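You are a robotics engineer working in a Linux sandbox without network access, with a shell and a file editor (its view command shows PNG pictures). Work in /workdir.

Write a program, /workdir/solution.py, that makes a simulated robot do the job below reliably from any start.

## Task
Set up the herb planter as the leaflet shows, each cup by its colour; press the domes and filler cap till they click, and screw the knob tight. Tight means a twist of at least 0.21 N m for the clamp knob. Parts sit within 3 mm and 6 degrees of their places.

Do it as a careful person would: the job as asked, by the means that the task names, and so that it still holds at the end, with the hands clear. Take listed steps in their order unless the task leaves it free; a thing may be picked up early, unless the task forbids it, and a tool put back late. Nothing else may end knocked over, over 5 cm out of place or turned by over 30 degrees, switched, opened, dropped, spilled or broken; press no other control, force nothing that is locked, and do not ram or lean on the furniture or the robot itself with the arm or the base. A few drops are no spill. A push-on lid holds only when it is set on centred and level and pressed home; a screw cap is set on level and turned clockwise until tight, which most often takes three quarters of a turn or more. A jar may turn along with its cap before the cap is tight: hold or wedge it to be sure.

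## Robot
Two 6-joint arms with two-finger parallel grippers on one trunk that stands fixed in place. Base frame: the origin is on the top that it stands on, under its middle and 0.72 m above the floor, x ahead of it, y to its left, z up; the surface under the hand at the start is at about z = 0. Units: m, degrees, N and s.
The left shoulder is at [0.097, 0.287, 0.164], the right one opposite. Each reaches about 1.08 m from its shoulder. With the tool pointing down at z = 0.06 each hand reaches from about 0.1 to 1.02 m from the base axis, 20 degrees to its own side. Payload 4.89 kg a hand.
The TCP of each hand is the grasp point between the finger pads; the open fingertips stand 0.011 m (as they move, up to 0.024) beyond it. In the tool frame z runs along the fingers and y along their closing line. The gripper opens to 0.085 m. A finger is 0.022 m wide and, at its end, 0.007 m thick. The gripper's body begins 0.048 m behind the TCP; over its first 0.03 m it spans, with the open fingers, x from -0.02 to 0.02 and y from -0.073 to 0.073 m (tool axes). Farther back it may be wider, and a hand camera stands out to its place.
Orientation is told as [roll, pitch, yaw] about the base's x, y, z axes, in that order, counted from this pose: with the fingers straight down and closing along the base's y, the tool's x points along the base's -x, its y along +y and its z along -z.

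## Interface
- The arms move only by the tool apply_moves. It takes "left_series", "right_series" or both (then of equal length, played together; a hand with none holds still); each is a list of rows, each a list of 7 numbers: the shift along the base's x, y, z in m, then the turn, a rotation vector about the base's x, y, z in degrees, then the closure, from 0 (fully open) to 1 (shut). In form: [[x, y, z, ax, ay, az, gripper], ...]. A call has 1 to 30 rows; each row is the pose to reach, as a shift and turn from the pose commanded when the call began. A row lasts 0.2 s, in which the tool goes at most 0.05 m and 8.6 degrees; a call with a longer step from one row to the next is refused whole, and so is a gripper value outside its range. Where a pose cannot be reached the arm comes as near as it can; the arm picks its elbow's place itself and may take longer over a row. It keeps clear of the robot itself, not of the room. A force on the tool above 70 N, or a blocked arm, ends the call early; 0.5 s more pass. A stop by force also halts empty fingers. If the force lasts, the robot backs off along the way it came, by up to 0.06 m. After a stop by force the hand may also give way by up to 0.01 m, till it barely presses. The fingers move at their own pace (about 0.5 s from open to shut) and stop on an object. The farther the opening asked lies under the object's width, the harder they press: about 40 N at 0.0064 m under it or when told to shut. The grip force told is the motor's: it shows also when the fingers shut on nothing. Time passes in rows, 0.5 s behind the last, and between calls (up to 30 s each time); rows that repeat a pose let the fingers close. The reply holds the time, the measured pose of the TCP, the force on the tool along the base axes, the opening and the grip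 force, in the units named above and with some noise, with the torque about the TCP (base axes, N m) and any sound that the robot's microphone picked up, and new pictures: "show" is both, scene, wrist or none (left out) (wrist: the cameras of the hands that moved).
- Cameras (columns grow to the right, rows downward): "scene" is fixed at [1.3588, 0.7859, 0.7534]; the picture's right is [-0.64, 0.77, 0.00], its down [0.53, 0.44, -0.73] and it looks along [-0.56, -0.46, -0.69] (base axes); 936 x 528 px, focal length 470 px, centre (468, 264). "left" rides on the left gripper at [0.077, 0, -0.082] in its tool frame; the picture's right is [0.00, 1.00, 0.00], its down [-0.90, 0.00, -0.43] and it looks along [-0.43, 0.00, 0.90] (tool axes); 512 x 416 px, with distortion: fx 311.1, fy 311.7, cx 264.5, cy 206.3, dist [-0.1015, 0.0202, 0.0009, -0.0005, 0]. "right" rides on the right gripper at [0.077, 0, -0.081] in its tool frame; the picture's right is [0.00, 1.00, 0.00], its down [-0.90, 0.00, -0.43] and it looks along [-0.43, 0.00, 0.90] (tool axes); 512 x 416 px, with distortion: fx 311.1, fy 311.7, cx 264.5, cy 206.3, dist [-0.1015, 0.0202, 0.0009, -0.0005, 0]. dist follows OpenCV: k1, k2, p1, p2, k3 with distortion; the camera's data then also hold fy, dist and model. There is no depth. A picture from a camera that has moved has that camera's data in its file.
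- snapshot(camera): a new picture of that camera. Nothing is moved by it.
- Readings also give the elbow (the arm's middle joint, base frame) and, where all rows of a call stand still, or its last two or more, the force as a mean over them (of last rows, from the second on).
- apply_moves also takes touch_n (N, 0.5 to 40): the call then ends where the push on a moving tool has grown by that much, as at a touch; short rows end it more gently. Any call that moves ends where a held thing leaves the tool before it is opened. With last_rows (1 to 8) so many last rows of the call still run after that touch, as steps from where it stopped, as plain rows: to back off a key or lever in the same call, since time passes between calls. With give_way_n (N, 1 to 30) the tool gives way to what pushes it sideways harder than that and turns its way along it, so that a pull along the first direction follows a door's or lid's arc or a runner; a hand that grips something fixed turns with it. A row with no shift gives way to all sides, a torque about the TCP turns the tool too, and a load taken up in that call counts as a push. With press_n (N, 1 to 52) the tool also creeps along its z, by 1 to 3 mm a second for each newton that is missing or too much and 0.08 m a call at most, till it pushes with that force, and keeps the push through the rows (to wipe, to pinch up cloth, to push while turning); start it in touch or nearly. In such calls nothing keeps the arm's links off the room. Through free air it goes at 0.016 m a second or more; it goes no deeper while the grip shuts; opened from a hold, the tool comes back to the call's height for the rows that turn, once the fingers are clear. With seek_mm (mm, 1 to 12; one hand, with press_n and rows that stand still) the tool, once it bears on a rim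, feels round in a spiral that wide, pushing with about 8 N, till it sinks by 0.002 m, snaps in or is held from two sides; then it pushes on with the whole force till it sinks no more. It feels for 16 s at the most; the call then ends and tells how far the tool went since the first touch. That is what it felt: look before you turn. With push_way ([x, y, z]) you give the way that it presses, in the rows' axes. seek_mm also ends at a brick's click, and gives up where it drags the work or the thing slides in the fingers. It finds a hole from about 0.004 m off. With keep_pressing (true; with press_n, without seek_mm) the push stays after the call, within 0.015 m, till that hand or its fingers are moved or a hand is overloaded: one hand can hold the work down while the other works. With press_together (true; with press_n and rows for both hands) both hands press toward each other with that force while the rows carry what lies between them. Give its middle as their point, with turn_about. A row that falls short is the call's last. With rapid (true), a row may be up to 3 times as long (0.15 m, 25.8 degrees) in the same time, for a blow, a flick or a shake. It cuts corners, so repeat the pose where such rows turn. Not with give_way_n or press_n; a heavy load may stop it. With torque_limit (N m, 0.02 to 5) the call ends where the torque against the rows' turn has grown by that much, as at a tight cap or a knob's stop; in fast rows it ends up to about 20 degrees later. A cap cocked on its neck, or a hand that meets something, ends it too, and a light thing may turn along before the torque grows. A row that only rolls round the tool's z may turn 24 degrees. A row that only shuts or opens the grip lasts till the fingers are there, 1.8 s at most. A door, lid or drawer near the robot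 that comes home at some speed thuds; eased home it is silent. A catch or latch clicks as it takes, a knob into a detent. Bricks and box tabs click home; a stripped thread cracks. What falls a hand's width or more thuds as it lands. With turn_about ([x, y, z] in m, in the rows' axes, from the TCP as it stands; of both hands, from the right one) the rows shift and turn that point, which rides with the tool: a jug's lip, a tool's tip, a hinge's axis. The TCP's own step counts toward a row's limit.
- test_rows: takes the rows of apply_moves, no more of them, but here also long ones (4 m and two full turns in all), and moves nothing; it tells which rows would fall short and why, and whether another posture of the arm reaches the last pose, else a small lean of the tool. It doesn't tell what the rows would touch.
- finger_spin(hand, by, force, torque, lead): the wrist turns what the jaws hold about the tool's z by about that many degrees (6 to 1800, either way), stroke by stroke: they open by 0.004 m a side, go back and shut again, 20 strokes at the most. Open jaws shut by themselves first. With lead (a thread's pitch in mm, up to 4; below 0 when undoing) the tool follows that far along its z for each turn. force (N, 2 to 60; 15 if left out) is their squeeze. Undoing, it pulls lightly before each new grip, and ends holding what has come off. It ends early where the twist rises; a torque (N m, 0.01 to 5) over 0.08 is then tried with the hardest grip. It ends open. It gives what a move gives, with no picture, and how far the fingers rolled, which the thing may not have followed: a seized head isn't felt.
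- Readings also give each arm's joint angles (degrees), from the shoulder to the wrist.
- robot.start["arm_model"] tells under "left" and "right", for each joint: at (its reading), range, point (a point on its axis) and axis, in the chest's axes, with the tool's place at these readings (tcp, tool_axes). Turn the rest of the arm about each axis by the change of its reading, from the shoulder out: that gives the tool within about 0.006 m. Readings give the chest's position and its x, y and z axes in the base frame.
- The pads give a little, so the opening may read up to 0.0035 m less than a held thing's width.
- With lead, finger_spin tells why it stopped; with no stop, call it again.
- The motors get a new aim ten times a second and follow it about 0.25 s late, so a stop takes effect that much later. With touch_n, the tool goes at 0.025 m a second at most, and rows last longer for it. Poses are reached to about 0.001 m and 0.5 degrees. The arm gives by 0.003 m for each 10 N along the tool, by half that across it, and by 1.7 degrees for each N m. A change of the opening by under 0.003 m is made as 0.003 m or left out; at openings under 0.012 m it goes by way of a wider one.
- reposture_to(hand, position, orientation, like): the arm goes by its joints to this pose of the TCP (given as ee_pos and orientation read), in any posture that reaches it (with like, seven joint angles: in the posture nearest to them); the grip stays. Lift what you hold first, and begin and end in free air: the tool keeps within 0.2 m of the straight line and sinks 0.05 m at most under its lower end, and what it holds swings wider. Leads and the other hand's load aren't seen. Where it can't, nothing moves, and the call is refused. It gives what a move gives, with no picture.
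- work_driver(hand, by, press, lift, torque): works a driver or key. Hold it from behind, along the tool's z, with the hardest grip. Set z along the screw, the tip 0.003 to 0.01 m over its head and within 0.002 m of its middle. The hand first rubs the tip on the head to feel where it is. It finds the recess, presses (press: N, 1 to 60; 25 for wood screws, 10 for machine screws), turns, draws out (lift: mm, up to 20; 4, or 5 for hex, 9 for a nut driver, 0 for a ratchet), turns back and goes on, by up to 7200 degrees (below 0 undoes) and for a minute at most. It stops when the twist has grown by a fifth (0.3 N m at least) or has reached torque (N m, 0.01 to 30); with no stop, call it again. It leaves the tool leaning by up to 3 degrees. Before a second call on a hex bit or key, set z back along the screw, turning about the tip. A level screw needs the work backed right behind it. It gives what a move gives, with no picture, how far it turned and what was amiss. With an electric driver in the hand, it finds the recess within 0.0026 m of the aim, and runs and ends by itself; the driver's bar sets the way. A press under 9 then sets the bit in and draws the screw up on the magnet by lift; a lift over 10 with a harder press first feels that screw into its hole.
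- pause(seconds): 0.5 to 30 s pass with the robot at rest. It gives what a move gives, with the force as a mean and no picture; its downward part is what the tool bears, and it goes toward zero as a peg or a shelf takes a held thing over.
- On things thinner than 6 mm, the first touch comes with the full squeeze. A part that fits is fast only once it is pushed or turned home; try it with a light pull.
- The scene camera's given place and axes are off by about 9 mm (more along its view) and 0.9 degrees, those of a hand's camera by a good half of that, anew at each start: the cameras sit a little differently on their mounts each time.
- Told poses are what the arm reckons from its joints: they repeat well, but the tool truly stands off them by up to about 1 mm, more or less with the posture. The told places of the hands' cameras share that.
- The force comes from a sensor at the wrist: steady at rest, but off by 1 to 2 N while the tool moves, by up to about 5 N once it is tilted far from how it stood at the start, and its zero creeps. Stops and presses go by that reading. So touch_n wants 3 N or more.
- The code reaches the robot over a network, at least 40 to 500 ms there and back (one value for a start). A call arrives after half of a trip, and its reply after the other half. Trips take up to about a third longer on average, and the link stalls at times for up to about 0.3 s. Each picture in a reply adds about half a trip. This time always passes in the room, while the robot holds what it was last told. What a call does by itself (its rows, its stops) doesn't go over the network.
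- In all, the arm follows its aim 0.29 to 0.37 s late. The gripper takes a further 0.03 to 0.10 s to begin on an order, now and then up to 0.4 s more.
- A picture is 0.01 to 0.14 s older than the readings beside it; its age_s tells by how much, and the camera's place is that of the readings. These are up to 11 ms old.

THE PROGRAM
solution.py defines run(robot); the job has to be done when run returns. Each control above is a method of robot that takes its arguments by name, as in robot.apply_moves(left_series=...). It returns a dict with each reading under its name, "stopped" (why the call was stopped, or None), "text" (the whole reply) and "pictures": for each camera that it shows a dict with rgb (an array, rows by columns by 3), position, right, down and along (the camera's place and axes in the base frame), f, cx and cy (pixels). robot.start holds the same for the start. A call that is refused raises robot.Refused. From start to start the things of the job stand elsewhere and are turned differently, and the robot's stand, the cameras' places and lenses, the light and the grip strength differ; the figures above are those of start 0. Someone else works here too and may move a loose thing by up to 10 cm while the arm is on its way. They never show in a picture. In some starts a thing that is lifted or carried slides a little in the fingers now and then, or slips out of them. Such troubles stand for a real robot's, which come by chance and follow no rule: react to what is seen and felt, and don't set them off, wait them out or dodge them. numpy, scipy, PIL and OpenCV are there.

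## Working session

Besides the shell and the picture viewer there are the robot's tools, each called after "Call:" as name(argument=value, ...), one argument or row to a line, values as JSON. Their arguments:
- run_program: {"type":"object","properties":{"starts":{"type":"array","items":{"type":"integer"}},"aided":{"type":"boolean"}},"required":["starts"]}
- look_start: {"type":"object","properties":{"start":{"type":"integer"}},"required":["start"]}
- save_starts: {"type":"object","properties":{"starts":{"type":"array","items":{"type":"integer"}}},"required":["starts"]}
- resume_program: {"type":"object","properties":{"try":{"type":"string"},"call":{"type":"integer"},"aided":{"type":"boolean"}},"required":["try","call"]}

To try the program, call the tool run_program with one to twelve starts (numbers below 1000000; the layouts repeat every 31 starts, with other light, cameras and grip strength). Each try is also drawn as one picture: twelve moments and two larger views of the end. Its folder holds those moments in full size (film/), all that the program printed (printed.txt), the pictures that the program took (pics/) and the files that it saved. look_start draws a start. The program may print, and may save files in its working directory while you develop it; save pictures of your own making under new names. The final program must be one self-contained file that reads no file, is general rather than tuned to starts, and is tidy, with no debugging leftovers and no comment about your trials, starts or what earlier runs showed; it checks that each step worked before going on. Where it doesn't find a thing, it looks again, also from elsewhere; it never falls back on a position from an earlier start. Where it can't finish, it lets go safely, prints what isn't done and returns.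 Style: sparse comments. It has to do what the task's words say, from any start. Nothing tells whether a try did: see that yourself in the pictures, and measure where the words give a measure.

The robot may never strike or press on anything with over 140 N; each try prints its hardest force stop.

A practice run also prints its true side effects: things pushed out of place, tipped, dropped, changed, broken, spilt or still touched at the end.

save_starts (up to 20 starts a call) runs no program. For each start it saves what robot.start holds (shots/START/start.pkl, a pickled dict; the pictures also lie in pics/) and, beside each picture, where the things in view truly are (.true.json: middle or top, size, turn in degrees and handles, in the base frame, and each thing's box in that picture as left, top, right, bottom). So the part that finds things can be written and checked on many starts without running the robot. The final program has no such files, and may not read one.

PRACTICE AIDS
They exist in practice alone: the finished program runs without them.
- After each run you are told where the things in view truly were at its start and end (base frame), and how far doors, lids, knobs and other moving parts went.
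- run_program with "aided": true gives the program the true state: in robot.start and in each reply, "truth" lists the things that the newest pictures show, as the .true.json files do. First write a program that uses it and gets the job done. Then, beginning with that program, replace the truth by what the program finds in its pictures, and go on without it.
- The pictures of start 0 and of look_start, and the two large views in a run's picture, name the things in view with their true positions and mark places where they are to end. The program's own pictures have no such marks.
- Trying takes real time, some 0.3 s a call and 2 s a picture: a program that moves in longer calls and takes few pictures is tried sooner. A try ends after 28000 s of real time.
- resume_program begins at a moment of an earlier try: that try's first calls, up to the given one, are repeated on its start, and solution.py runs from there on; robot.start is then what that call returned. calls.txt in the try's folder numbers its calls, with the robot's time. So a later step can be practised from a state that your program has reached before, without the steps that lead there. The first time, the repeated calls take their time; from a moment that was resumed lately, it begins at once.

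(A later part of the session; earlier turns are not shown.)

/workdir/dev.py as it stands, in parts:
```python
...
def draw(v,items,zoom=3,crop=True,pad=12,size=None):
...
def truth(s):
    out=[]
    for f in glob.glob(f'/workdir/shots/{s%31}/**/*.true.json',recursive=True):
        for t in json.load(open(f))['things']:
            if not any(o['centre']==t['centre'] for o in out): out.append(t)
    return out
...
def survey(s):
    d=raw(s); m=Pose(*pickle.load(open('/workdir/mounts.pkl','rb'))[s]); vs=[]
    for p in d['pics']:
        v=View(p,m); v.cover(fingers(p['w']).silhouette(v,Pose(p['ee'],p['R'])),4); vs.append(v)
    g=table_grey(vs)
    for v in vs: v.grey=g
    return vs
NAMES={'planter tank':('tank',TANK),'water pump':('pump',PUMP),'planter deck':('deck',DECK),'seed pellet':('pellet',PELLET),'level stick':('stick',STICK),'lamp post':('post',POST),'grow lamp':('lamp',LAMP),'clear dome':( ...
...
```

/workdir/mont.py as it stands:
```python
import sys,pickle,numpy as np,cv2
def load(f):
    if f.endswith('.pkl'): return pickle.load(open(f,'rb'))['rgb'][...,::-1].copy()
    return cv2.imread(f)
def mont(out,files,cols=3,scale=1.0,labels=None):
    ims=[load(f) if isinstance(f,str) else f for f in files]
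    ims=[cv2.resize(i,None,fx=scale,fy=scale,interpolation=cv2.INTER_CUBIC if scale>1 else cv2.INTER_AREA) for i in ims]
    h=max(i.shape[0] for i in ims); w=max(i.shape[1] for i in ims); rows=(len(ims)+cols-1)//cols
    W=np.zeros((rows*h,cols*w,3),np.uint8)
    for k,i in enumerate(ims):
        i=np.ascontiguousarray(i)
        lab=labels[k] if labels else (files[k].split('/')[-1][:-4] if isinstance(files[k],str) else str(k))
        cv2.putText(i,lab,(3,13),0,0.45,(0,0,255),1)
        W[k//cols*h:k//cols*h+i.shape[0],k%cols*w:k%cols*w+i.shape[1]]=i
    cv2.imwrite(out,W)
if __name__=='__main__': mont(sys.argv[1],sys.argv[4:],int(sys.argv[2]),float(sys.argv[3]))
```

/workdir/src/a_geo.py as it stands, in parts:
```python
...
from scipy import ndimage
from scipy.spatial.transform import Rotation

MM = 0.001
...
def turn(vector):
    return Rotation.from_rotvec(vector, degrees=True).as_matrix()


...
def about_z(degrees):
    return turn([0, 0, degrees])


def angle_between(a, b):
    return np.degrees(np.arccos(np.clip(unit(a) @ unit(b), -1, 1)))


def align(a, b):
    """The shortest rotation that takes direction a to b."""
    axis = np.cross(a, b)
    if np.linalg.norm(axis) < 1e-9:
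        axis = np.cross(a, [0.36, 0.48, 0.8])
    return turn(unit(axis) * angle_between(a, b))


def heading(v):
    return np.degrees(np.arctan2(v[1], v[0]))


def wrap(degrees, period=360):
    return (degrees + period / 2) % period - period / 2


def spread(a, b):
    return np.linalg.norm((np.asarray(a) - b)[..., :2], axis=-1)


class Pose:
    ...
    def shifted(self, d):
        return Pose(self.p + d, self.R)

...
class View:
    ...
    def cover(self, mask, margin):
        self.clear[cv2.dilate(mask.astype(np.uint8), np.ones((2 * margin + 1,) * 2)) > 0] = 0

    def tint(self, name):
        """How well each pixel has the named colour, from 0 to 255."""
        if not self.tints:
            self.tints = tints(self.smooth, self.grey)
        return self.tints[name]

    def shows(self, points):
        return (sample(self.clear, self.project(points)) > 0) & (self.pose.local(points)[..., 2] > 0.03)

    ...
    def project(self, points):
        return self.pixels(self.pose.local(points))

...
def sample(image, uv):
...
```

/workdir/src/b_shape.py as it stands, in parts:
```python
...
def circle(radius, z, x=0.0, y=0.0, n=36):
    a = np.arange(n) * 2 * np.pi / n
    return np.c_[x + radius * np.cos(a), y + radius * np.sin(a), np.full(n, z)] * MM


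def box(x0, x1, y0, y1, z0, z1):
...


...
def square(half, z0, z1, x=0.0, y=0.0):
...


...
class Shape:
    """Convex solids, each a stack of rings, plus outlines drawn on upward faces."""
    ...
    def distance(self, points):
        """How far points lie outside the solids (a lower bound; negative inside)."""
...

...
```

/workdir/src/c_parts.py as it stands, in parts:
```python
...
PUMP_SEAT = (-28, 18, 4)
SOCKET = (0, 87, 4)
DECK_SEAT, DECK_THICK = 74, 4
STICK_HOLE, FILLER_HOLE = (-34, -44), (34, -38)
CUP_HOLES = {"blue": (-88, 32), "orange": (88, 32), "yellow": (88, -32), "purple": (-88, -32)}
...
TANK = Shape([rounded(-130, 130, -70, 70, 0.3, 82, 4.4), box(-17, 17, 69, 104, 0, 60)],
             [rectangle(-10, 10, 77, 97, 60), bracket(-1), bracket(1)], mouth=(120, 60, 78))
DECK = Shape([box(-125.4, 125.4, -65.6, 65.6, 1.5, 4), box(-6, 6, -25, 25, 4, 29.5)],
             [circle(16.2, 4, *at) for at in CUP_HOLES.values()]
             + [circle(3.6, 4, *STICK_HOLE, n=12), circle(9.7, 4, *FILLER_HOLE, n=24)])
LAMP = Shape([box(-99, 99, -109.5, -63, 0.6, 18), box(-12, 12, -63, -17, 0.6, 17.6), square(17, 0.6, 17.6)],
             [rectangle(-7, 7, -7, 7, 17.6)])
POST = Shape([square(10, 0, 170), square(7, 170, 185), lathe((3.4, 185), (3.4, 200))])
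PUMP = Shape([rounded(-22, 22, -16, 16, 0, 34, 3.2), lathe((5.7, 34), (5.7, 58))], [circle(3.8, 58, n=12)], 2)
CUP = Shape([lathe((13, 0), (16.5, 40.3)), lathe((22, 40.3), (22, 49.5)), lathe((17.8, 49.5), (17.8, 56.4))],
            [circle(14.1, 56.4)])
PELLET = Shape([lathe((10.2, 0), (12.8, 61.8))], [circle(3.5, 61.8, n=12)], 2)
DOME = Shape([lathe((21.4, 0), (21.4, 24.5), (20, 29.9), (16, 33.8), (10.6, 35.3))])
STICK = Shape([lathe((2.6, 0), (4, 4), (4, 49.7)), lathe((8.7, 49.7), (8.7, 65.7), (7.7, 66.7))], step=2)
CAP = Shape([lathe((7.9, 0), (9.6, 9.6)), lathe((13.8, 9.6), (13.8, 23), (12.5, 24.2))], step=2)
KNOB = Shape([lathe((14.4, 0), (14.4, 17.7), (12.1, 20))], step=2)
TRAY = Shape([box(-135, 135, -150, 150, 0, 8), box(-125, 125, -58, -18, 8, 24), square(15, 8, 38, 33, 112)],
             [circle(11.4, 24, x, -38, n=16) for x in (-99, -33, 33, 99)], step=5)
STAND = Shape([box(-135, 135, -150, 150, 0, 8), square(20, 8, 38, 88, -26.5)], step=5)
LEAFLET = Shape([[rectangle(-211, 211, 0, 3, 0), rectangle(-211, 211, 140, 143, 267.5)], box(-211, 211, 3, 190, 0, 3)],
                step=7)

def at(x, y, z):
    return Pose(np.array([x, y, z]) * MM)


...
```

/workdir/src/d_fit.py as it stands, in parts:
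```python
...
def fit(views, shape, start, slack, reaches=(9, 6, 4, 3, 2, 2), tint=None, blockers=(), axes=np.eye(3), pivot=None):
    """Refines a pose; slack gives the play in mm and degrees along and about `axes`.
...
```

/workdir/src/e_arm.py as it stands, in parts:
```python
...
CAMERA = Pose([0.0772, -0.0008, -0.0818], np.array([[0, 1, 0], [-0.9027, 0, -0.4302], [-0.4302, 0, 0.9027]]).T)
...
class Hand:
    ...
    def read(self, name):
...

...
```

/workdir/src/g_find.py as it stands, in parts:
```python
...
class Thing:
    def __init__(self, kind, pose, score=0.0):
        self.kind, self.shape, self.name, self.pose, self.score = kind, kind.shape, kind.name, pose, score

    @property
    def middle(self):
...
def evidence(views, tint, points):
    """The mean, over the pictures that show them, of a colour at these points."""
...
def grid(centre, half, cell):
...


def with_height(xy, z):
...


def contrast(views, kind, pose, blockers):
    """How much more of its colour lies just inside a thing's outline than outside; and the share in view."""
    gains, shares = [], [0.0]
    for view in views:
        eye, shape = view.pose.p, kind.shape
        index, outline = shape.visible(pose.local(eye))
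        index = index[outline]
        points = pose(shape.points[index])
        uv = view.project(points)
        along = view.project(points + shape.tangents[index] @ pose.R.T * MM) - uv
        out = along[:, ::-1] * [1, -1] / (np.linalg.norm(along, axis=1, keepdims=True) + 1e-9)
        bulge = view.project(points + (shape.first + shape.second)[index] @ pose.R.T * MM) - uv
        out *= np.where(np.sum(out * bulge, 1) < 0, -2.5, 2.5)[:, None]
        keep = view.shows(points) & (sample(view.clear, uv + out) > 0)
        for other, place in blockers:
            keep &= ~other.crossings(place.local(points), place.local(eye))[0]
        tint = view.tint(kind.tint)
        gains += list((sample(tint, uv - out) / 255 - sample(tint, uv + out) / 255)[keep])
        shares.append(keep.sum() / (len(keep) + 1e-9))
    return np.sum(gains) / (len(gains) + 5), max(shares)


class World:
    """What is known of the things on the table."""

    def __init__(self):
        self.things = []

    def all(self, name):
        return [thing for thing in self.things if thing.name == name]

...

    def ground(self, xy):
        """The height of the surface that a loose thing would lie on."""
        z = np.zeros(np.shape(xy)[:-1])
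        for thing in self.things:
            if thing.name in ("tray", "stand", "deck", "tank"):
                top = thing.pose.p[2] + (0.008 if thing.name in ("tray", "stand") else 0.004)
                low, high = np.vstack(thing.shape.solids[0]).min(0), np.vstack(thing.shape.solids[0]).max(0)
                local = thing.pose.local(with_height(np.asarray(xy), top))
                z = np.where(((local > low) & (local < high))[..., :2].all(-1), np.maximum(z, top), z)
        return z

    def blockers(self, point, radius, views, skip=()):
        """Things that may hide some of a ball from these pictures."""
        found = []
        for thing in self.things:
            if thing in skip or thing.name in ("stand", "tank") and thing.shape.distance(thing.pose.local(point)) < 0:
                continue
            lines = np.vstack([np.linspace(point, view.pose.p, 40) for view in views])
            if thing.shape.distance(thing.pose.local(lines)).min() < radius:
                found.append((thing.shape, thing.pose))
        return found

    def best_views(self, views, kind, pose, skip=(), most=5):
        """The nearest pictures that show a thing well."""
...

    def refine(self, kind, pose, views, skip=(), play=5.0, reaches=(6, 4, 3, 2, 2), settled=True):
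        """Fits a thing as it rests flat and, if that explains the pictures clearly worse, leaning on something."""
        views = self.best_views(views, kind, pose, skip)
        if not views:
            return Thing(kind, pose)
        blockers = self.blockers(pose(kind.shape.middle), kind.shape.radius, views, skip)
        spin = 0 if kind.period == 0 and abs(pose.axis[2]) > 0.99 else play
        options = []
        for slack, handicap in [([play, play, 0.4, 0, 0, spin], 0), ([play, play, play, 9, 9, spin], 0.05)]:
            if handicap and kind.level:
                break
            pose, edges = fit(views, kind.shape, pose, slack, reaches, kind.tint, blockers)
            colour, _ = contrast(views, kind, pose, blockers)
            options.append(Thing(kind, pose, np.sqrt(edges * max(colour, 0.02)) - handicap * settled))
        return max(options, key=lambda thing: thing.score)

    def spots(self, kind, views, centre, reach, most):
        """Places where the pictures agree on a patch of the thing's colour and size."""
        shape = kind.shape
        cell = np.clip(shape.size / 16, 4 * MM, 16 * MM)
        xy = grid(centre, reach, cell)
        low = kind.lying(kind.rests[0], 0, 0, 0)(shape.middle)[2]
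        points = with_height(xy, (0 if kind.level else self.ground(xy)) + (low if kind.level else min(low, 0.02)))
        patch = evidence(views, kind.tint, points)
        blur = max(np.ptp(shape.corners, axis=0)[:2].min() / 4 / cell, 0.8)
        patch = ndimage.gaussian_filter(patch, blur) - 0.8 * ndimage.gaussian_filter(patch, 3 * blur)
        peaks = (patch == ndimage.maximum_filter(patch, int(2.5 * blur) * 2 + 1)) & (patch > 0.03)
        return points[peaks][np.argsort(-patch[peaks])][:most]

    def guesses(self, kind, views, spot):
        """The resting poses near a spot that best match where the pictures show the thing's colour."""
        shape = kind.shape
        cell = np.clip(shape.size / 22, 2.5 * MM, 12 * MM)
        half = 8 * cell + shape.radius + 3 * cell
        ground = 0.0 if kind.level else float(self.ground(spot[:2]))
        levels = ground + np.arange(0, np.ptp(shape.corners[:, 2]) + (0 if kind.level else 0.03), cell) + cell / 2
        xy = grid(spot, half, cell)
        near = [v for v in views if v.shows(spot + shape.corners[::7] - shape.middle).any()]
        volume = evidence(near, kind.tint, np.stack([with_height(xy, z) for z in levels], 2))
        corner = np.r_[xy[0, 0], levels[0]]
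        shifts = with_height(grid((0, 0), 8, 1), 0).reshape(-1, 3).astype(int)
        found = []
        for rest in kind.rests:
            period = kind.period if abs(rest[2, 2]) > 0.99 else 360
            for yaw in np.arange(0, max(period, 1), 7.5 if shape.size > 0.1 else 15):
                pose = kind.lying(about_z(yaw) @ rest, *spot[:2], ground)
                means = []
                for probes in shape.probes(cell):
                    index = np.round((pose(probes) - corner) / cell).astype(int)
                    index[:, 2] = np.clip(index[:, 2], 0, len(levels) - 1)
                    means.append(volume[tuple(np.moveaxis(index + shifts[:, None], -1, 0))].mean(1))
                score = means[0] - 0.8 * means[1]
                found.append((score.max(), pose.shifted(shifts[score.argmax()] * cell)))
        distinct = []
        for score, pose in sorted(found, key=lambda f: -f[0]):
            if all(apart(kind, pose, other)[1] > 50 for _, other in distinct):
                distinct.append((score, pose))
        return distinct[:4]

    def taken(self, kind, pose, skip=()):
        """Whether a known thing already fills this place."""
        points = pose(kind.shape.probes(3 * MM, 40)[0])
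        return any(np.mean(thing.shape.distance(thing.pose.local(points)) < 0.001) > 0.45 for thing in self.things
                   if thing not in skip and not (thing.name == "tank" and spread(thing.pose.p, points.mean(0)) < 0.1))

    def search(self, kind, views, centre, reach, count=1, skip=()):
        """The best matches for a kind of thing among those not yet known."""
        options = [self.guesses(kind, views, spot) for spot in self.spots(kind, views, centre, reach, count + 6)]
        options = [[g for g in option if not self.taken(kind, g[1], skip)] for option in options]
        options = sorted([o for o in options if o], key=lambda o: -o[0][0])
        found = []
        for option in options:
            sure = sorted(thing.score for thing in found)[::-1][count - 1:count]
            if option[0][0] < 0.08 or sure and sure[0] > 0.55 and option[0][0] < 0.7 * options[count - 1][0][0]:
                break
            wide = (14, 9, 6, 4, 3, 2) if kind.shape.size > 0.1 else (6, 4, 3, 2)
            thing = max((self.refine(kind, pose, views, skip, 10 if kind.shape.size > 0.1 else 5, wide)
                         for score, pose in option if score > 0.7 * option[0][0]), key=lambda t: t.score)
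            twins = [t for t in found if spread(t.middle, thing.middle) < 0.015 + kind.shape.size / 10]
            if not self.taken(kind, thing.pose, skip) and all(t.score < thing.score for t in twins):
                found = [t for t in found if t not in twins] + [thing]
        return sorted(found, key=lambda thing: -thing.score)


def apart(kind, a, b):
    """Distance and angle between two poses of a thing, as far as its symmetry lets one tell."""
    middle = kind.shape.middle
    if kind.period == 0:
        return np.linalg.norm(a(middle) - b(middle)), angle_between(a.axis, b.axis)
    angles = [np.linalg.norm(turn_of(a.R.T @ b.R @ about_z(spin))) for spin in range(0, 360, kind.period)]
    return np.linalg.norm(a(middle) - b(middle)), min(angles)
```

View /workdir/v/m.png

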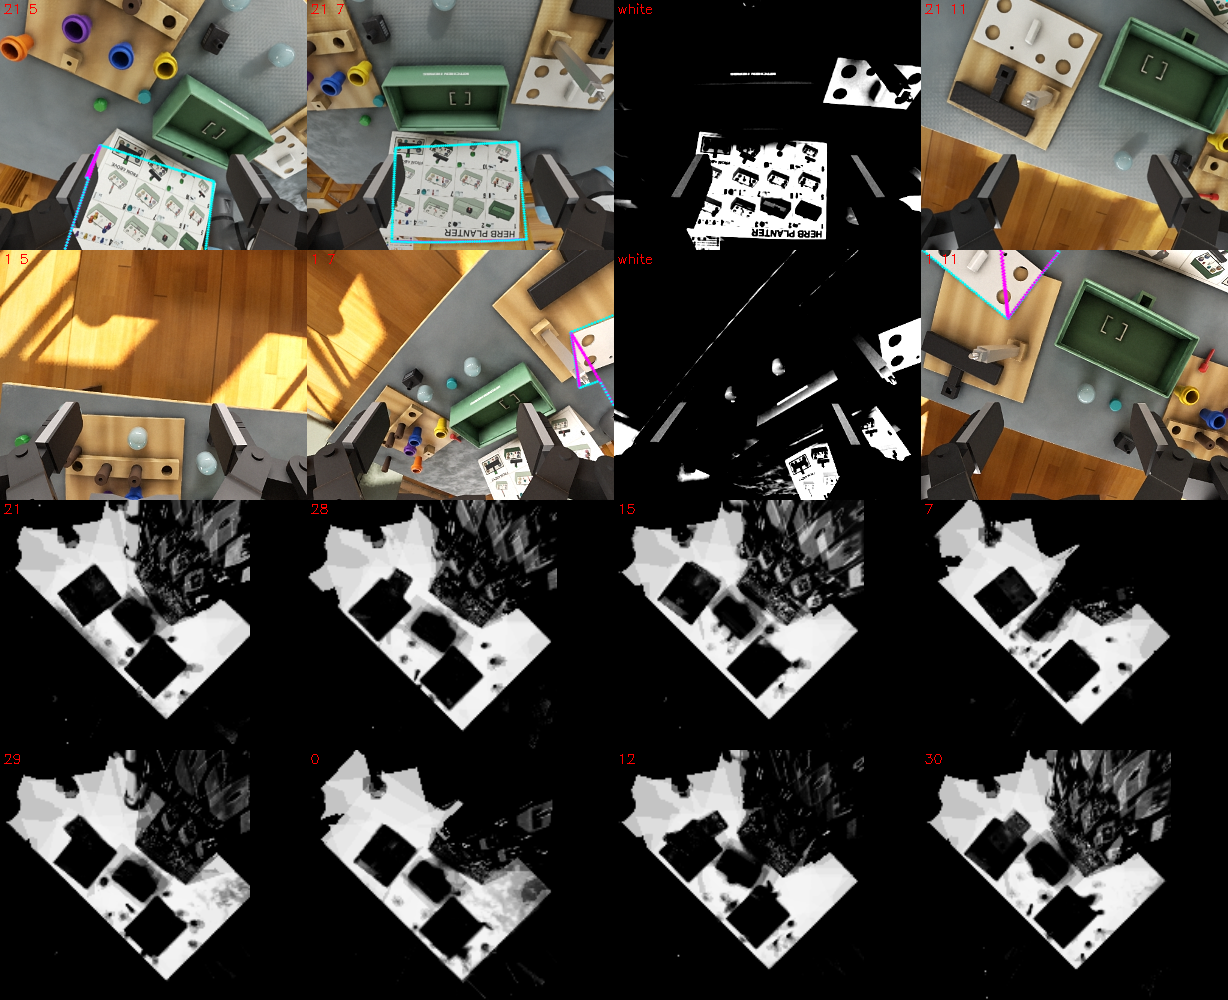

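```bash
cd /workdir; df -h . | tail -1; ls runs/007_start26/pics | head -4; python - <<'E'
import re
s=open('src/c_parts.py').read()
i=s.index('def at(x, y, z):')
s=s[:i]+'''TANK_WALLS = Shape([box(-130, 130, 62, 70, 0, 80), box(-130, 130, -70, -62, 0, 80), box(122, 130, -70, 70, 0, 80),
                    box(-130, -122, -70, 70, 0, 80), box(-130, 130, -70, 70, 0, 4), box(-17, 17, 69, 104, 0, 60),
                    box(-54, -2, -2, 38, 4, 14.5)], step=50)


def at(x, y, z):
    return Pose(np.array([x, y, z]) * MM)


class Kind:
    """A sort of thing.

    rests: the tilts it can lie in, the usual one first; period: its symmetry in degrees (0: round);
    grips: (point, width, bite, closing line or None for any across its axis), in mm."""

    def __init__(self, name, shape, tint, rests=(0,), period=0, count=1, grips=(), doubt=0.03):
        self.name, self.shape, self.tint, self.period, self.count = name, shape, tint, period, count
        self.grips, self.doubt, self.body = grips, doubt, TANK_WALLS if shape is TANK else shape
        self.rests = [turn(rest if np.ndim(rest) else [0, rest, 0]) for rest in rests]
        self.spins = [about_z(spin) for spin in range(0, 360, period or 15)]
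        self.level = name in ("tank", "tray", "stand", "leaflet")

    def lying(self, R, x, y, ground):
        """The pose in which the thing, turned by R, rests with its middle over x, y."""
        middle = R @ self.shape.middle
        return Pose([x - middle[0], y - middle[1], ground - (self.shape.corners @ R[2]).min()], R)

    def plain(self, pose):
        """The same pose with a round thing rolled so that its y is level."""
        return pose if self.period else Pose(pose.p, about_z(heading(pose.axis)) @ turn([0, pose.tilt, 0]))

    def nearest_rest(self, pose):
        """The number of the resting attitude that is nearest to a pose, and that attitude."""
        R = self.plain(pose).R
        ups = [(k, R @ spin @ rest[2]) for k, rest in enumerate(self.rests) for spin in self.spins]
        k, up = max(ups, key=lambda u: u[1][2])
        return k, align(up, Z) @ R


KINDS = {kind.name: kind for kind in [
    Kind("leaflet", LEAFLET, "white", period=360), Kind("tank", TANK, "green", period=360),
    Kind("tray", TRAY, "wood", period=360), Kind("stand", STAND, "wood", period=360),
    Kind("deck", DECK, "white", period=360, grips=[((0, 0, 18), 12, 10, X)]),
    Kind("lamp", LAMP, "black", period=360, grips=[((0, -47, 9.5), 24, 6, X)]),
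    Kind("post", POST, "metal", (0, 90), 90, grips=[((0, 0, 152), 20, 12, X), ((0, 0, 152), 20, 12, Y)]),
    *[Kind(colour, CUP, colour, (0, 77.5, 180), grips=[((0, 0, 46), 44, 4, None), ((0, 0, 28), 56.4, 6, Z)])
      for colour in CUP_HOLES],
    Kind("stick", STICK, "red", (84, 0, 180), grips=[((0, 0, 58), 17.4, 6, None)], doubt=0),
    Kind("cap", CAP, "teal", (0, 90, 180), grips=[((0, 0, 17.5), 27.6, 6, None), ((0, 0, 12), 24.2, 6, Z)]),
    Kind("knob", KNOB, "lime", (0, 90, 180), grips=[((0, 0, 11), 28.8, 7, None), ((0, 0, 10), 20, 6, Z)], doubt=0.1),
    Kind("pump", PUMP, "black", (0, 90, (90, 0, 0)), 180, grips=[((0, 0, 24), 44, 9, X), ((0, 0, 24), 32, 9, Y)]),
    Kind("pellet", PELLET, "brown", (0, 87.6, 180), count=4, grips=[((0, 0, 56), 25.2, 5, None)], doubt=0.06),
    Kind("dome", DOME, "glass", (0, 90, 180), count=4, grips=[((0, 0, 15), 42.8, 10, None)], doubt=0.12)]}
'''
s=s.replace('''                step=7)


TANK_WALLS''','''                step=7)
TANK_WALLS''')
s=s.replace('''SOCKET = (0, 87, 4)
''','''SOCKET, POST_HOLDER = (0, 87, 4), (88, -26.5, 8)
''').replace('square(20, 8, 38, 88, -26.5)','square(20, 8, 38, *POST_HOLDER[:2])')
open('src/c_parts.py','w').write(s)

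s=open('src/g_find.py').read()
s=s.replace('''        self.kind, self.shape, self.name, self.pose, self.score = kind, kind.shape, kind.name, pose, score
''','''        self.kind, self.shape, self.name, self.pose, self.score = kind, kind.shape, kind.name, pose, score
        self.home = False
''')
s=s.replace('''    def __init__(self):
        self.things = []
''','''    def __init__(self, base):
        self.things, self.base, self.edges = [], base, None
        self.centre, self.reach = base[:2] + [0.5, -0.04], 0.72

    def map_table(self, views):
        xy = grid(self.centre, self.reach + 0.15, 0.01)
        labels, _ = ndimage.label(ndimage.binary_opening(evidence(views, "table", with_height(xy, 0)) > 0.6,
                                                         np.ones((3, 3))))
        self.edges = ConvexHull(xy[(np.bincount(labels.ravel()) > 250)[labels] & (labels > 0)]).equations

    def inset(self, xy):
        """How far points lie inside the table's edge."""
        return -(xy[..., :2] @ self.edges[:, :2].T + self.edges[:, 2]).max(-1)
''')
i=s.index('    def refine('); j=s.index('    def spots(')
s=s[:i]+'''    def refine(self, kind, pose, views, skip=(), play=5.0, reaches=(6, 4, 3, 2, 2)):
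        """Fits a thing as it rests flat and, if that explains the pictures clearly worse, leaning on something."""
        views = self.best_views(views, kind, pose, skip)
        if not views:
            return Thing(kind, pose)
        middle = pose(kind.shape.middle)
        blockers = self.blockers(middle, kind.shape.radius, views, skip)

        def fitted(start, slack, handicap):
            result, edges = fit(views, kind.shape, start, slack, reaches, kind.tint, blockers)
            score = np.sqrt(edges * max(contrast(views, kind, result, blockers), 0.02))
            return Thing(kind, result, score - handicap - kind.doubt * (kind.nearest_rest(result)[0] > 0))

        R = kind.nearest_rest(pose)[1]
        spin = 0 if kind.period == 0 and abs(R[2, 2]) > 0.99 else 2 * play
        flat = kind.lying(R, *middle[:2], 0 if kind.level else self.ground(middle[:2], middle[2], skip))
        best = fitted(flat, [play, play, 0.4, 0, 0, spin], 0)
        if kind.level or best.score > 0.85:
            return best
        leaning = np.linalg.norm(flat.p - pose.p) > 0.002 or angle_between(flat.axis, pose.axis) > 3
        free = fitted(pose if leaning else best.pose, [play, play, play, 9, 9, spin], 0.05)
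        return max(best, free, key=lambda thing: thing.score)

'''+s[j:]
i=s.index('    def ground('); j=s.index('    def blockers(')
s=s[:i]+'''    def ground(self, xy, under=1.0, skip=()):
        """The height of the surface that a loose thing would lie on."""
        z = np.zeros(np.shape(xy)[:-1])
        for thing in self.things:
            top = thing.pose.p[2] + {"tray": 0.008, "stand": 0.008, "deck": 0.004, "tank": 0.004}.get(thing.name, 9)
            if top < under and thing not in skip:
                low, high = np.vstack(thing.shape.solids[0]).min(0), np.vstack(thing.shape.solids[0]).max(0)
                local = thing.pose.local(with_height(np.asarray(xy), top))
                z = np.where(((local > low) & (local < high))[..., :2].all(-1), np.maximum(z, top), z)
        return z

'''+s[j:]
s=s.replace("def spots(self, kind, views, centre, reach, most):","def spots(self, kind, views, centre, reach, most, skip):")
s=s.replace("(0 if kind.level else self.ground(xy)) + (low if kind.level else min(low, 0.02)))","low if kind.level else self.ground(xy, skip=skip) + min(low, 0.02))")
s=s.replace('''        return points[peaks][np.argsort''','''        peaks &= (self.inset(xy) > -0.03) & (spread(xy, self.base[:2]) > 0.2) & (spread(xy, 0) > 0.1)
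        return points[peaks][np.argsort''')
s=s.replace("def guesses(self, kind, views, spot):","def guesses(self, kind, views, spot, rests, skip):")
s=s.replace("float(self.ground(spot[:2]))","float(self.ground(spot[:2], skip=skip))")
s=s.replace("        for rest in kind.rests:\n            period","        for k, rest in enumerate(rests):\n            period")
s=s.replace("found.append((score.max(), pose.shifted(shifts[score.argmax()] * cell)))","found.append((score.max(), k, pose.shifted(shifts[score.argmax()] * cell)))")
i=s.index('        distinct = []'); j=s.index('    def taken(')
s=s[:i]+'''        distinct = []
        for score, k, pose in sorted(found, key=lambda f: -f[0]):
            rivals = [other for _, rest, other in distinct if rest == k]
            if len(rivals) < (2 if len(rests) > 1 else 3) and all(apart(kind, pose, o)[1] > 40 for o in rivals):
                distinct.append((score, k, pose))
        return [(score, pose) for score, _, pose in distinct if not self.taken(kind, pose, skip)]

'''+s[j:]
i=s.index('    def search('); j=s.index('def apart(')
s=s[:i]+'''    def examine(self, kind, views, spot, guesses, skip):
        """The best fit among first guesses; where that is poor, among leaning and shifted ones too."""
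        large = kind.shape.size > 0.1

        def best(poses, *others):
            reaches = (14, 9, 6, 4, 3, 2) if large else (6, 4, 3, 2)
            fits = [self.refine(kind, pose, views, skip, 10 if large else 5, reaches) for pose in poses]
            return max(fits + list(others), key=lambda t: t.score)

        thing = best([pose for score, pose in guesses if score > 0.55 * guesses[0][0]])
        if thing.score < 0.6 and guesses[0][0] > 0.15:
            step = kind.shape.size / 16
            poses = [thing.pose.shifted(step * d) for d in (0 * X, X, -X, Y, -Y)]
            if not large:
                leans = [turn([0, tilt, 0]) for tilt in (18, 45, 135)]
                poses += [pose for _, pose in self.guesses(kind, views, spot, leans, skip)[:3]]
            thing = best(poses, thing)
        return thing

    def search(self, kind, views, centre, reach, count=1, skip=()):
        """The best matches for a kind of thing among those not yet known."""
        options = [(spot, self.guesses(kind, views, spot, kind.rests, skip))
                   for spot in self.spots(kind, views, centre, reach, count + 5, skip)]
        options = sorted([o for o in options if o[1]], key=lambda o: -o[1][0][0])
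        found = []
        for spot, guesses in options:
            sure = sum(thing.score > 0.55 for thing in found) >= count
            if guesses[0][0] < (0.7 * options[count - 1][1][0][0] if sure else 0.08):
                break
            if any(t.score > 0.55 and spread(t.middle, guesses[0][1](kind.shape.middle)) < 0.015 for t in found):
                continue
            thing = self.examine(kind, views, spot, guesses, skip)
            twins = [t for t in found if spread(t.middle, thing.middle) < 0.015 + kind.shape.size / 10]
            if not self.taken(kind, thing.pose, skip) and all(t.score < thing.score for t in twins):
                found = [t for t in found if t not in twins] + [thing]
        return sorted([t for t in found if t.score > 0.25], key=lambda thing: -thing.score)[:count]

    def post_in_holder(self, views):
        """The post, if the pictures show its edges over the stand's holder."""
        for stand in self.all("stand"):
            start = stand.pose @ at(*POST_HOLDER)
            pose, edges = fit(self.best_views(views, KINDS["post"], start), POST, start, [2, 2, 0.4, 1.5, 1.5, 3],
                              (6, 4, 3, 2), blockers=[(STAND, stand.pose)], pivot=start.p)
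            if edges > 0.3:
                return [Thing(KINDS["post"], pose, edges)]
        return []

    def complete(self, views, names):
        """Looks through the pictures for the things of these kinds that aren't known yet."""
        for kind in (KINDS[name] for name in names):
            missing = kind.count - len(self.all(kind.name))
            if missing:
                self.things += (kind.name == "post" and self.post_in_holder(views)
                                or self.search(kind, views, self.centre, self.reach, missing))
            if kind.name == "leaflet":
                for view in views:
                    self.hide_leaflet(view)

    def hide_leaflet(self, view):
        for leaflet in self.all("leaflet"):
            face = leaflet.pose(np.mgrid[-0.211:0.2111:12j, 0:1:9j].reshape(2, -1).T @ [X, [0, 0.14, 0.2675]])
            face = face[view.pose.local(face)[:, 2] > 0.04]
            if len(face) > 2:
                mask = np.zeros_like(view.clear)
                view.cover(cv2.fillConvexPoly(mask, cv2.convexHull(np.int32(view.project(face))), 1), 0)

    def height_error(self, views):
        """How much too high the pictures put the large things that stand on the table."""
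        errors = [fit(self.best_views(views, t.kind, t.pose, [t]), t.shape, t.pose, [4, 4, 6, 0, 0, 2],
                      (6, 4, 3, 2, 2), t.kind.tint)[0].p[2] for t in self.all("tank") + self.all("tray")]
        return np.mean(errors or [0])


'''+s[j:]
s=s.replace('''def contrast(views, kind, pose, blockers):
    """How much more of its colour lies just inside a thing's outline than outside; and the share in view."""
    gains, shares = [], [0.0]''','''def contrast(views, kind, pose, blockers):
    """How much more of its colour lies just inside a thing's outline than outside."""
    gains = []''').replace('''        shares.append(keep.sum() / (len(keep) + 1e-9))
''','').replace("(len(gains) + 5), max(shares)","(len(gains) + 5)")
open('src/g_find.py','w').write(s)
s=open('src/a_geo.py').read()
s=s.replace("from scipy.spatial.transform","from scipy.spatial import ConvexHull\nfrom scipy.spatial.transform")
open('src/a_geo.py','w').write(s)
E
cat > tfind.py <<'E'
exec(open('dev.py').read())
import time
BASE=np.array([.06,.42,.164])
def detect(s):
    vs=survey(s); W=World(BASE); W.map_table(vs); t=time.time()
    W.complete(vs,['tank','tray']); dz=W.height_error(vs)
    for v in vs: v.pose=v.pose@Pose(dz*CAMERA.R[2])
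    W.things=[W.refine(t.kind,t.pose,vs,[t]) for t in W.things]
    W.complete(vs,KINDS)
    return vs,W,dz,time.time()-t
if __name__=='__main__':
  for s in map(int,sys.argv[1:]):
    vs,W,dz,dt=detect(s); out=[f'{s} dz{dz*1e3:.1f} {dt:.0f}s']
    out+=[f'{n}:MISSING' for n,k in KINDS.items() if len(W.all(n))<k.count]
    out+=[f'{t.name}:{t.score:.2f}' for t in W.things if t.score<.45]
    out+=[f'{t.name}:tilt{t.pose.tilt:.0f}' for t in W.things if t.name in('cap','knob','dome') and t.pose.tilt>25]
    for t in truth(s):
        n=NAMES[t['name']][0]; c=W.all(n)
        if not c: continue
        x=min(c,key=lambda x:np.linalg.norm(x.middle-t['centre'])); d=(x.middle-t['centre'])*1000
        dy=wrap(x.pose.yaw-t['yaw'],x.kind.period) if x.kind.period else 0
        if np.abs(d).max()>3.2 or abs(x.pose.tilt-t['tilt'])>6 or abs(dy)>3: out.append(f"[{n} {d.round().astype(int)} t{x.pose.tilt:.0f}/{t['tilt']} y{dy:.0f} {x.score:.2f}]")
    print(*out,flush=True)
    pickle.dump(([(x.name,x.pose.p,x.pose.R,x.score) for x in W.things],W.edges),open(f'v/world{s}.pkl','wb'))
E
export OMP_NUM_THREADS=1 OPENBLAS_NUM_THREADS=1; (python tfind.py $(seq 0 16) > v/f1.txt 2>&1 &  python tfind.py $(seq 17 31) 34 42 > v/f2.txt 2>&1; wait); cat v/f1.txt v/f2.txt | cut -c1-250
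```

```text
/dev/vda        252G  2.4G   79G   3% /
000_left.json
000_left.png
000_right.json
000_right.png
0 dz4.7 17s leaflet:MISSING dome:0.29 [deck [0 0 0] t0/0 y180 0.87]
1 dz-2.2 18s leaflet:0.36 deck:0.28 [deck [185 707  -9] t0/0 y-104 0.28] [dome [ 0  1 -4] t2/0 y0 0.48]
2 dz3.1 13s
3 dz1.2 16s stick:MISSING dome:MISSING
4 dz0.6 15s dome:0.43
5 dz3.0 15s cap:tilt90 [stick [ 0  1 -5] t84/74 y0 0.69]
6 dz-0.7 15s [pump [-864 -288   -7] t90/0 y55 0.61] [dome [ 0  1 -4] t1/0 y0 0.51]
7 dz-1.8 15s
8 dz-0.1 14s leaflet:0.44
9 dz0.3 13s leaflet:0.38 [dome [ 1  0 -3] t1/0 y0 0.67]
10 dz1.4 17s dome:0.39
11 dz0.8 14s [dome [ 2  1 -2] t5/13 y0 0.65]
12 dz0.5 20s cap:tilt90
13 dz3.7 21s dome:0.44
14 dz1.3 15s
15 dz-0.5 21s
16 dz2.7 20s
17 dz-0.5 18s
18 dz0.5 13s
19 dz-0.0 17s lamp:0.41 [pump [ 1 -1 -1] t8/11 y-11 0.46]
20 dz-1.1 12s
21 dz-0.6 14s
22 dz0.7 12s [dome [ 2  0 -4] t1/0 y0 0.61]
23 dz-1.4 18s lamp:0.43 [lamp [ 65 -45  -1] t1/0 y180 0.43]
24 dz-0.8 20s [post [-172   22 -102] t90/0 y2 0.49] [dome [ 1 -1 -2] t6/12 y0 0.72]
25 dz0.6 15s
26 dz0.8 13s
27 dz0.3 20s stand:0.32 [post [-123 -174 -110] t90/0 y0 0.65] [dome [ 1 -1 -4] t0/12 y0 0.77]
28 dz2.5 14s cap:tilt90 [dome [ 0  1 -2] t4/15 y0 0.66]
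29 dz2.2 16s
30 dz1.5 16s
31 dz-0.2 19s dome:MISSING
34 dz-0.6 13s [deck [1 1 0] t0/0 y-180 0.88]
42 dz-1.1 18s [dome [ 2  3 -4] t0/13 y0 0.58]
```

```bash
cd /workdir; cat > t3.py <<'E'
exec(open('dev.py').read())
BASE=np.array([.06,.42,.164])
def world(s,skip=()):
    W=World(BASE); th,W.edges=pickle.load(open(f'v/world{s}.pkl','rb')); W.things=[Thing(KINDS[n],Pose(p,R),sc) for n,p,R,sc in th if n not in skip]; return W
def tiles(W,vs,t,n=3,size=200):
    out=[]
    for v in W.best_views(vs,t.kind,t.pose,[t])[:n]: out.append(draw(v,[(t.shape,t.pose)],size=size,pad=25))
    return out+[np.zeros((size,size,3),np.uint8)]*(n-len(out))
E
cat > t4.py <<'E'
exec(open('t3.py').read())
ims=[];lab=[]
for s,name in [(6,'pump'),(19,'lamp'),(23,'lamp'),(5,'cap'),(12,'cap'),(27,'stand')]:
    vs=survey(s); W=world(s); t=W.one(name); print(s,name,t.middle); ims+=tiles(W,vs,t,2); lab+=[f'{s} {name} {t.score:.2f}','']
for s,name in [(3,'stick'),(23,'lamp'),(3,'dome'),(31,'dome')]:
    vs=survey(s); W=world(s,[name] if name!='dome' else []); k=KINDS[name]
    print(s,name,[(t['centre'],t['tilt'],t['yaw']) for t in truth(s) if name in t['name']],[t.middle for t in W.all(name)])
    for sp in W.spots(k,vs,W.centre,W.reach,5,())[:(2 if name!='dome' else 5)]:
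        g=W.guesses(k,vs,sp,k.rests,()); print('  ',sp,[(round(a,2),round(p.yaw),round(p.tilt)) for a,p in g[:4]])
    v=vs[{3:1,23:11,31:3}[s]]; ims.append(cv2.resize(v.rgb[...,::-1],(246,200))); lab.append(str(s))
    ims.append(cv2.resize(cv2.cvtColor(v.tint(k.tint),8),(246,200))); lab.append(k.tint)
mont('v/m.png',ims,4,1,lab)
E
rm -f v/m.png; python t4.py | sed 's/np.float64//g'
```

```text
6 pump [-0.139   0.0098  0.0224]
19 lamp [0.6735 0.0799 0.0121]
23 lamp [ 0.386  -0.0512  0.0164]
5 cap [0.7165 0.5581 0.0139]
12 cap [0.6818 0.5785 0.0138]
27 stand [0.3708 0.1446 0.0189]
3 stick [([1.043, 0.403, 0.011], 95, 61.0)] []
   [0.485  0.7844 0.007 ] [((0.08), 0, 0), ((0.07), -90, 84), ((0.06), 180, 180), ((0.05), 135, 84)]
   [0.3057 0.3758 0.007 ] [((0.06), 180, 180), ((0.05), 0, 0), ((0.04), 60, 84), ((0.04), -135, 84)]
23 lamp [([0.436, 0.181, 0.108], 0, 44.0), ([0.321, -0.006, 0.017], 0, 55.0)] []
   [ 0.3249 -0.0408  0.0087] [((0.38), -128, 0), ((0.38), -75, 0)]
   [0.659  0.38   0.0087] [((0.22), -128, 0), ((0.22), 0, 0), ((0.21), -45, 0)]
3 dome [([0.681, 0.275, 0.018], 0, -159.0), ([0.782, 0.222, 0.018], 0, 0.0)] [array([0.6809, 0.2751, 0.0176]), array([0.7816, 0.2225, 0.0176]), array([0.8181, 0.2996, 0.0176])]
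   [0.68   0.272  0.0176] []
   [0.82   0.296  0.0176] []
   [0.784  0.22   0.0176] []
   [0.32   0.332  0.0176] [((0.29), -135, 90), ((0.29), -60, 90), ((0.28), 180, 180), ((0.24), 0, 0)]
   [0.196  0.064  0.0291] [((0.26), -165, 90), ((0.24), 0, 0), ((0.23), 180, 180), ((0.22), -60, 90)]
31 dome [([0.801, 0.313, 0.018], 0, 103.0), ([1.128, 0.564, 0.018], 0, -163.0)] [array([0.8014, 0.3121, 0.0176]), array([0.7122, 0.1339, 0.0177]), array([1.1301, 0.5642, 0.0176])]
   [0.804  0.312  0.0176] []
   [1.136  0.568  0.0176] []
   [0.712  0.132  0.0176] []
   [0.388  0.344  0.0176] [((0.27), -105, 90), ((0.27), -30, 90), ((0.26), 180, 180), ((0.23), 0, 0)]
   [0.436  0.18   0.0288] [((0.23), 0, 0), ((0.22), 180, 180), ((0.22), 30, 90), ((0.21), -60, 90)]
```

View /workdir/v/m.png

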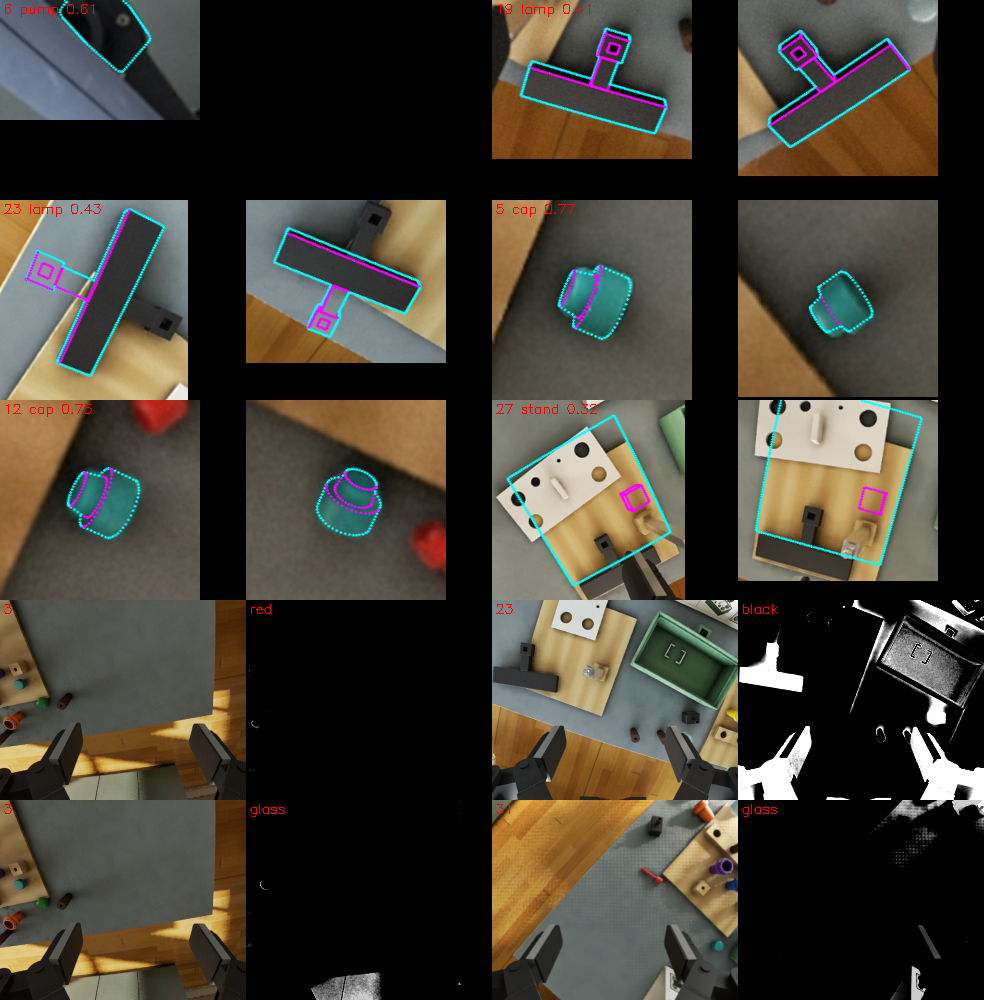

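```bash
cd /workdir; python - <<'E'
s=open('src/g_find.py').read()
s=s.replace("> 250)[labels]","> 20)[labels]")
s=s.replace("(spread(xy, 0) > 0.1)","(spread(xy, 0) > 0.1) & (xy[..., 0] > 0)")
s=s.replace('''        return any(np.mean(thing.shape.distance(thing.pose.local(points)) < 0.001) > 0.45 for thing in self.things
                   if thing not in skip and not (thing.name == "tank" and spread(thing.pose.p, points.mean(0)) < 0.1))''','''        return any(np.mean(thing.kind.body.distance(thing.pose.local(points)) < 0.001) > 0.45 for thing in self.things
                   if thing not in skip and (kind.level or thing.kind.tint != "wood"))''')
s=s.replace('''        if thing.score < 0.6 and guesses[0][0] > 0.15:
            step = kind.shape.size / 16
            poses = [thing.pose.shifted(step * d) for d in (0 * X, X, -X, Y, -Y)]
            if not large:
                leans = [turn([0, tilt, 0]) for tilt in (18, 45, 135)]
                poses += [pose for _, pose in self.guesses(kind, views, spot, leans, skip)[:3]]
            thing = best(poses, thing)
        return thing
''','''        if thing.score < 0.6 and guesses[0][0] > 0.15:
            if large:
                poses = [thing.pose @ Pose(kind.shape.size / 8 * d) for d in (0 * X, X, -X, Y, -Y)]
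            else:
                leans = [turn([0, tilt, 0]) for tilt in (18, 45, 135)]
                poses = [thing.pose] + [pose for _, pose in self.guesses(kind, views, spot, leans, skip)[:3]]
            thing = best(poses, thing)
        return thing
''')
i=s.index('    def post_in_holder('); j=s.index('    def complete(')
s=s[:i]+'''    def post_in_holder(self, views):
        """The post, if the pictures show its edges over the stand's holder; that also tells the stand's way round."""
        options = []
        for stand in self.all("stand"):
            for quarter in range(4):
                start = stand.pose @ Pose(R=about_z(90 * quarter))
                board = self.examine(stand.kind, views, start.p, [(1, start)], [stand]).pose
                start = board @ at(*POST_HOLDER)
                pose, edges = fit(self.best_views(views, KINDS["post"], start, [stand]), POST, start,
                                  [2, 2, 0.4, 1.5, 1.5, 3], (6, 4, 3, 2), blockers=[(STAND, board)], pivot=start.p)
                options.append((edges, quarter, pose, board))
                if edges > 0.5:
                    break
            edges, _, pose, board = max(options)
            if edges > 0.3:
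                stand.pose = board
                return [Thing(KINDS["post"], pose, edges)]
        return []

'''+s[j:]
s=s.replace('''            result, edges = fit(views, kind.shape, start, slack, reaches, kind.tint, blockers)
            score = np.sqrt(edges * max(contrast(views, kind, result, blockers), 0.02))
''','''            tint = None if kind.name == "post" else kind.tint
            result, score = fit(views, kind.shape, start, slack, reaches, tint, blockers)
            if tint:
                score = np.sqrt(score * max(contrast(views, kind, result, blockers), 0.02))
            if kind.name == "deck":
                result = deck_way_round(views, result)
''')
s=s.replace('''class World:''','''def deck_way_round(views, pose):
    """Of the deck's two ways round, the one whose filler hole lies where the pictures show no white."""
    poses = [pose, pose @ Pose(R=about_z(180))]
    whites = [np.concatenate([sample(v.tint("white"), v.project(hole))[v.shows(hole)] for v in views])
              for hole in (p(circle(5, 4, *FILLER_HOLE, n=8)) for p in poses)]
    return poses[int(min(map(len, whites)) > 0 and whites[1].mean() < whites[0].mean() - 50)]


class World:''')
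open('src/g_find.py','w').write(s)
E
sed -i "s/if t.score<.45\]/if t.score<.45]+[f'post{t.score:.2f}' for t in W.all('post')]/" tfind.py
export OMP_NUM_THREADS=1 OPENBLAS_NUM_THREADS=1; (python tfind.py $(seq 2 17) > v/f1.txt 2>&1 &  python tfind.py $(seq 18 31) 34 42 > v/f2.txt 2>&1; wait); cat v/f1.txt v/f2.txt | cut -c1-250
```

```text
2 dz3.1 13s post0.74
3 dz1.2 14s post0.75
4 dz0.6 17s dome:0.43 post0.75
5 dz3.0 18s post0.82 cap:tilt90 [stick [ 0  1 -5] t84/74 y0 0.69]
6 dz-0.7 16s post0.76 [dome [ 0  1 -4] t1/0 y0 0.51]
7 dz-1.8 16s post0.79
8 dz-0.1 13s leaflet:0.44 post0.78
9 dz0.3 14s leaflet:0.38 post0.76 [dome [ 1  0 -3] t1/0 y0 0.67]
10 dz1.4 17s leaflet:0.45 dome:0.39 post0.79
11 dz0.8 15s post0.77 [dome [ 2  1 -2] t5/13 y0 0.65]
12 dz0.5 19s post0.79 cap:tilt90
13 dz3.7 19s dome:0.44 post0.82
14 dz1.3 15s post0.81
15 dz-0.5 19s post0.76
16 dz2.7 19s post0.81
17 dz-0.5 18s post0.81
18 dz0.5 13s post0.75
19 dz-0.0 19s lamp:0.41 post0.72 [pump [ 1 -1 -1] t8/11 y-11 0.46]
20 dz-1.1 14s post0.81
21 dz-0.6 16s post0.78
22 dz0.7 14s post0.77 [dome [ 2  0 -4] t1/0 y0 0.61]
23 dz-1.4 16s post0.80
24 dz-0.8 17s post0.75 [dome [ 1 -1 -2] t6/12 y0 0.72]
25 dz0.6 15s post0.84
26 dz0.8 15s post0.74
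27 dz0.3 19s stand:0.32 post0.79 [dome [ 1 -1 -4] t0/12 y0 0.77]
28 dz2.5 15s post0.75 cap:tilt90 [dome [ 0  1 -2] t4/15 y0 0.66]
29 dz2.2 15s post0.78
30 dz1.5 16s post0.73
31 dz-0.2 17s dome:0.44 post0.73
34 dz-0.6 14s post0.77
42 dz-1.1 18s post0.76 [dome [ 2  3 -4] t0/13 y0 0.58]
```

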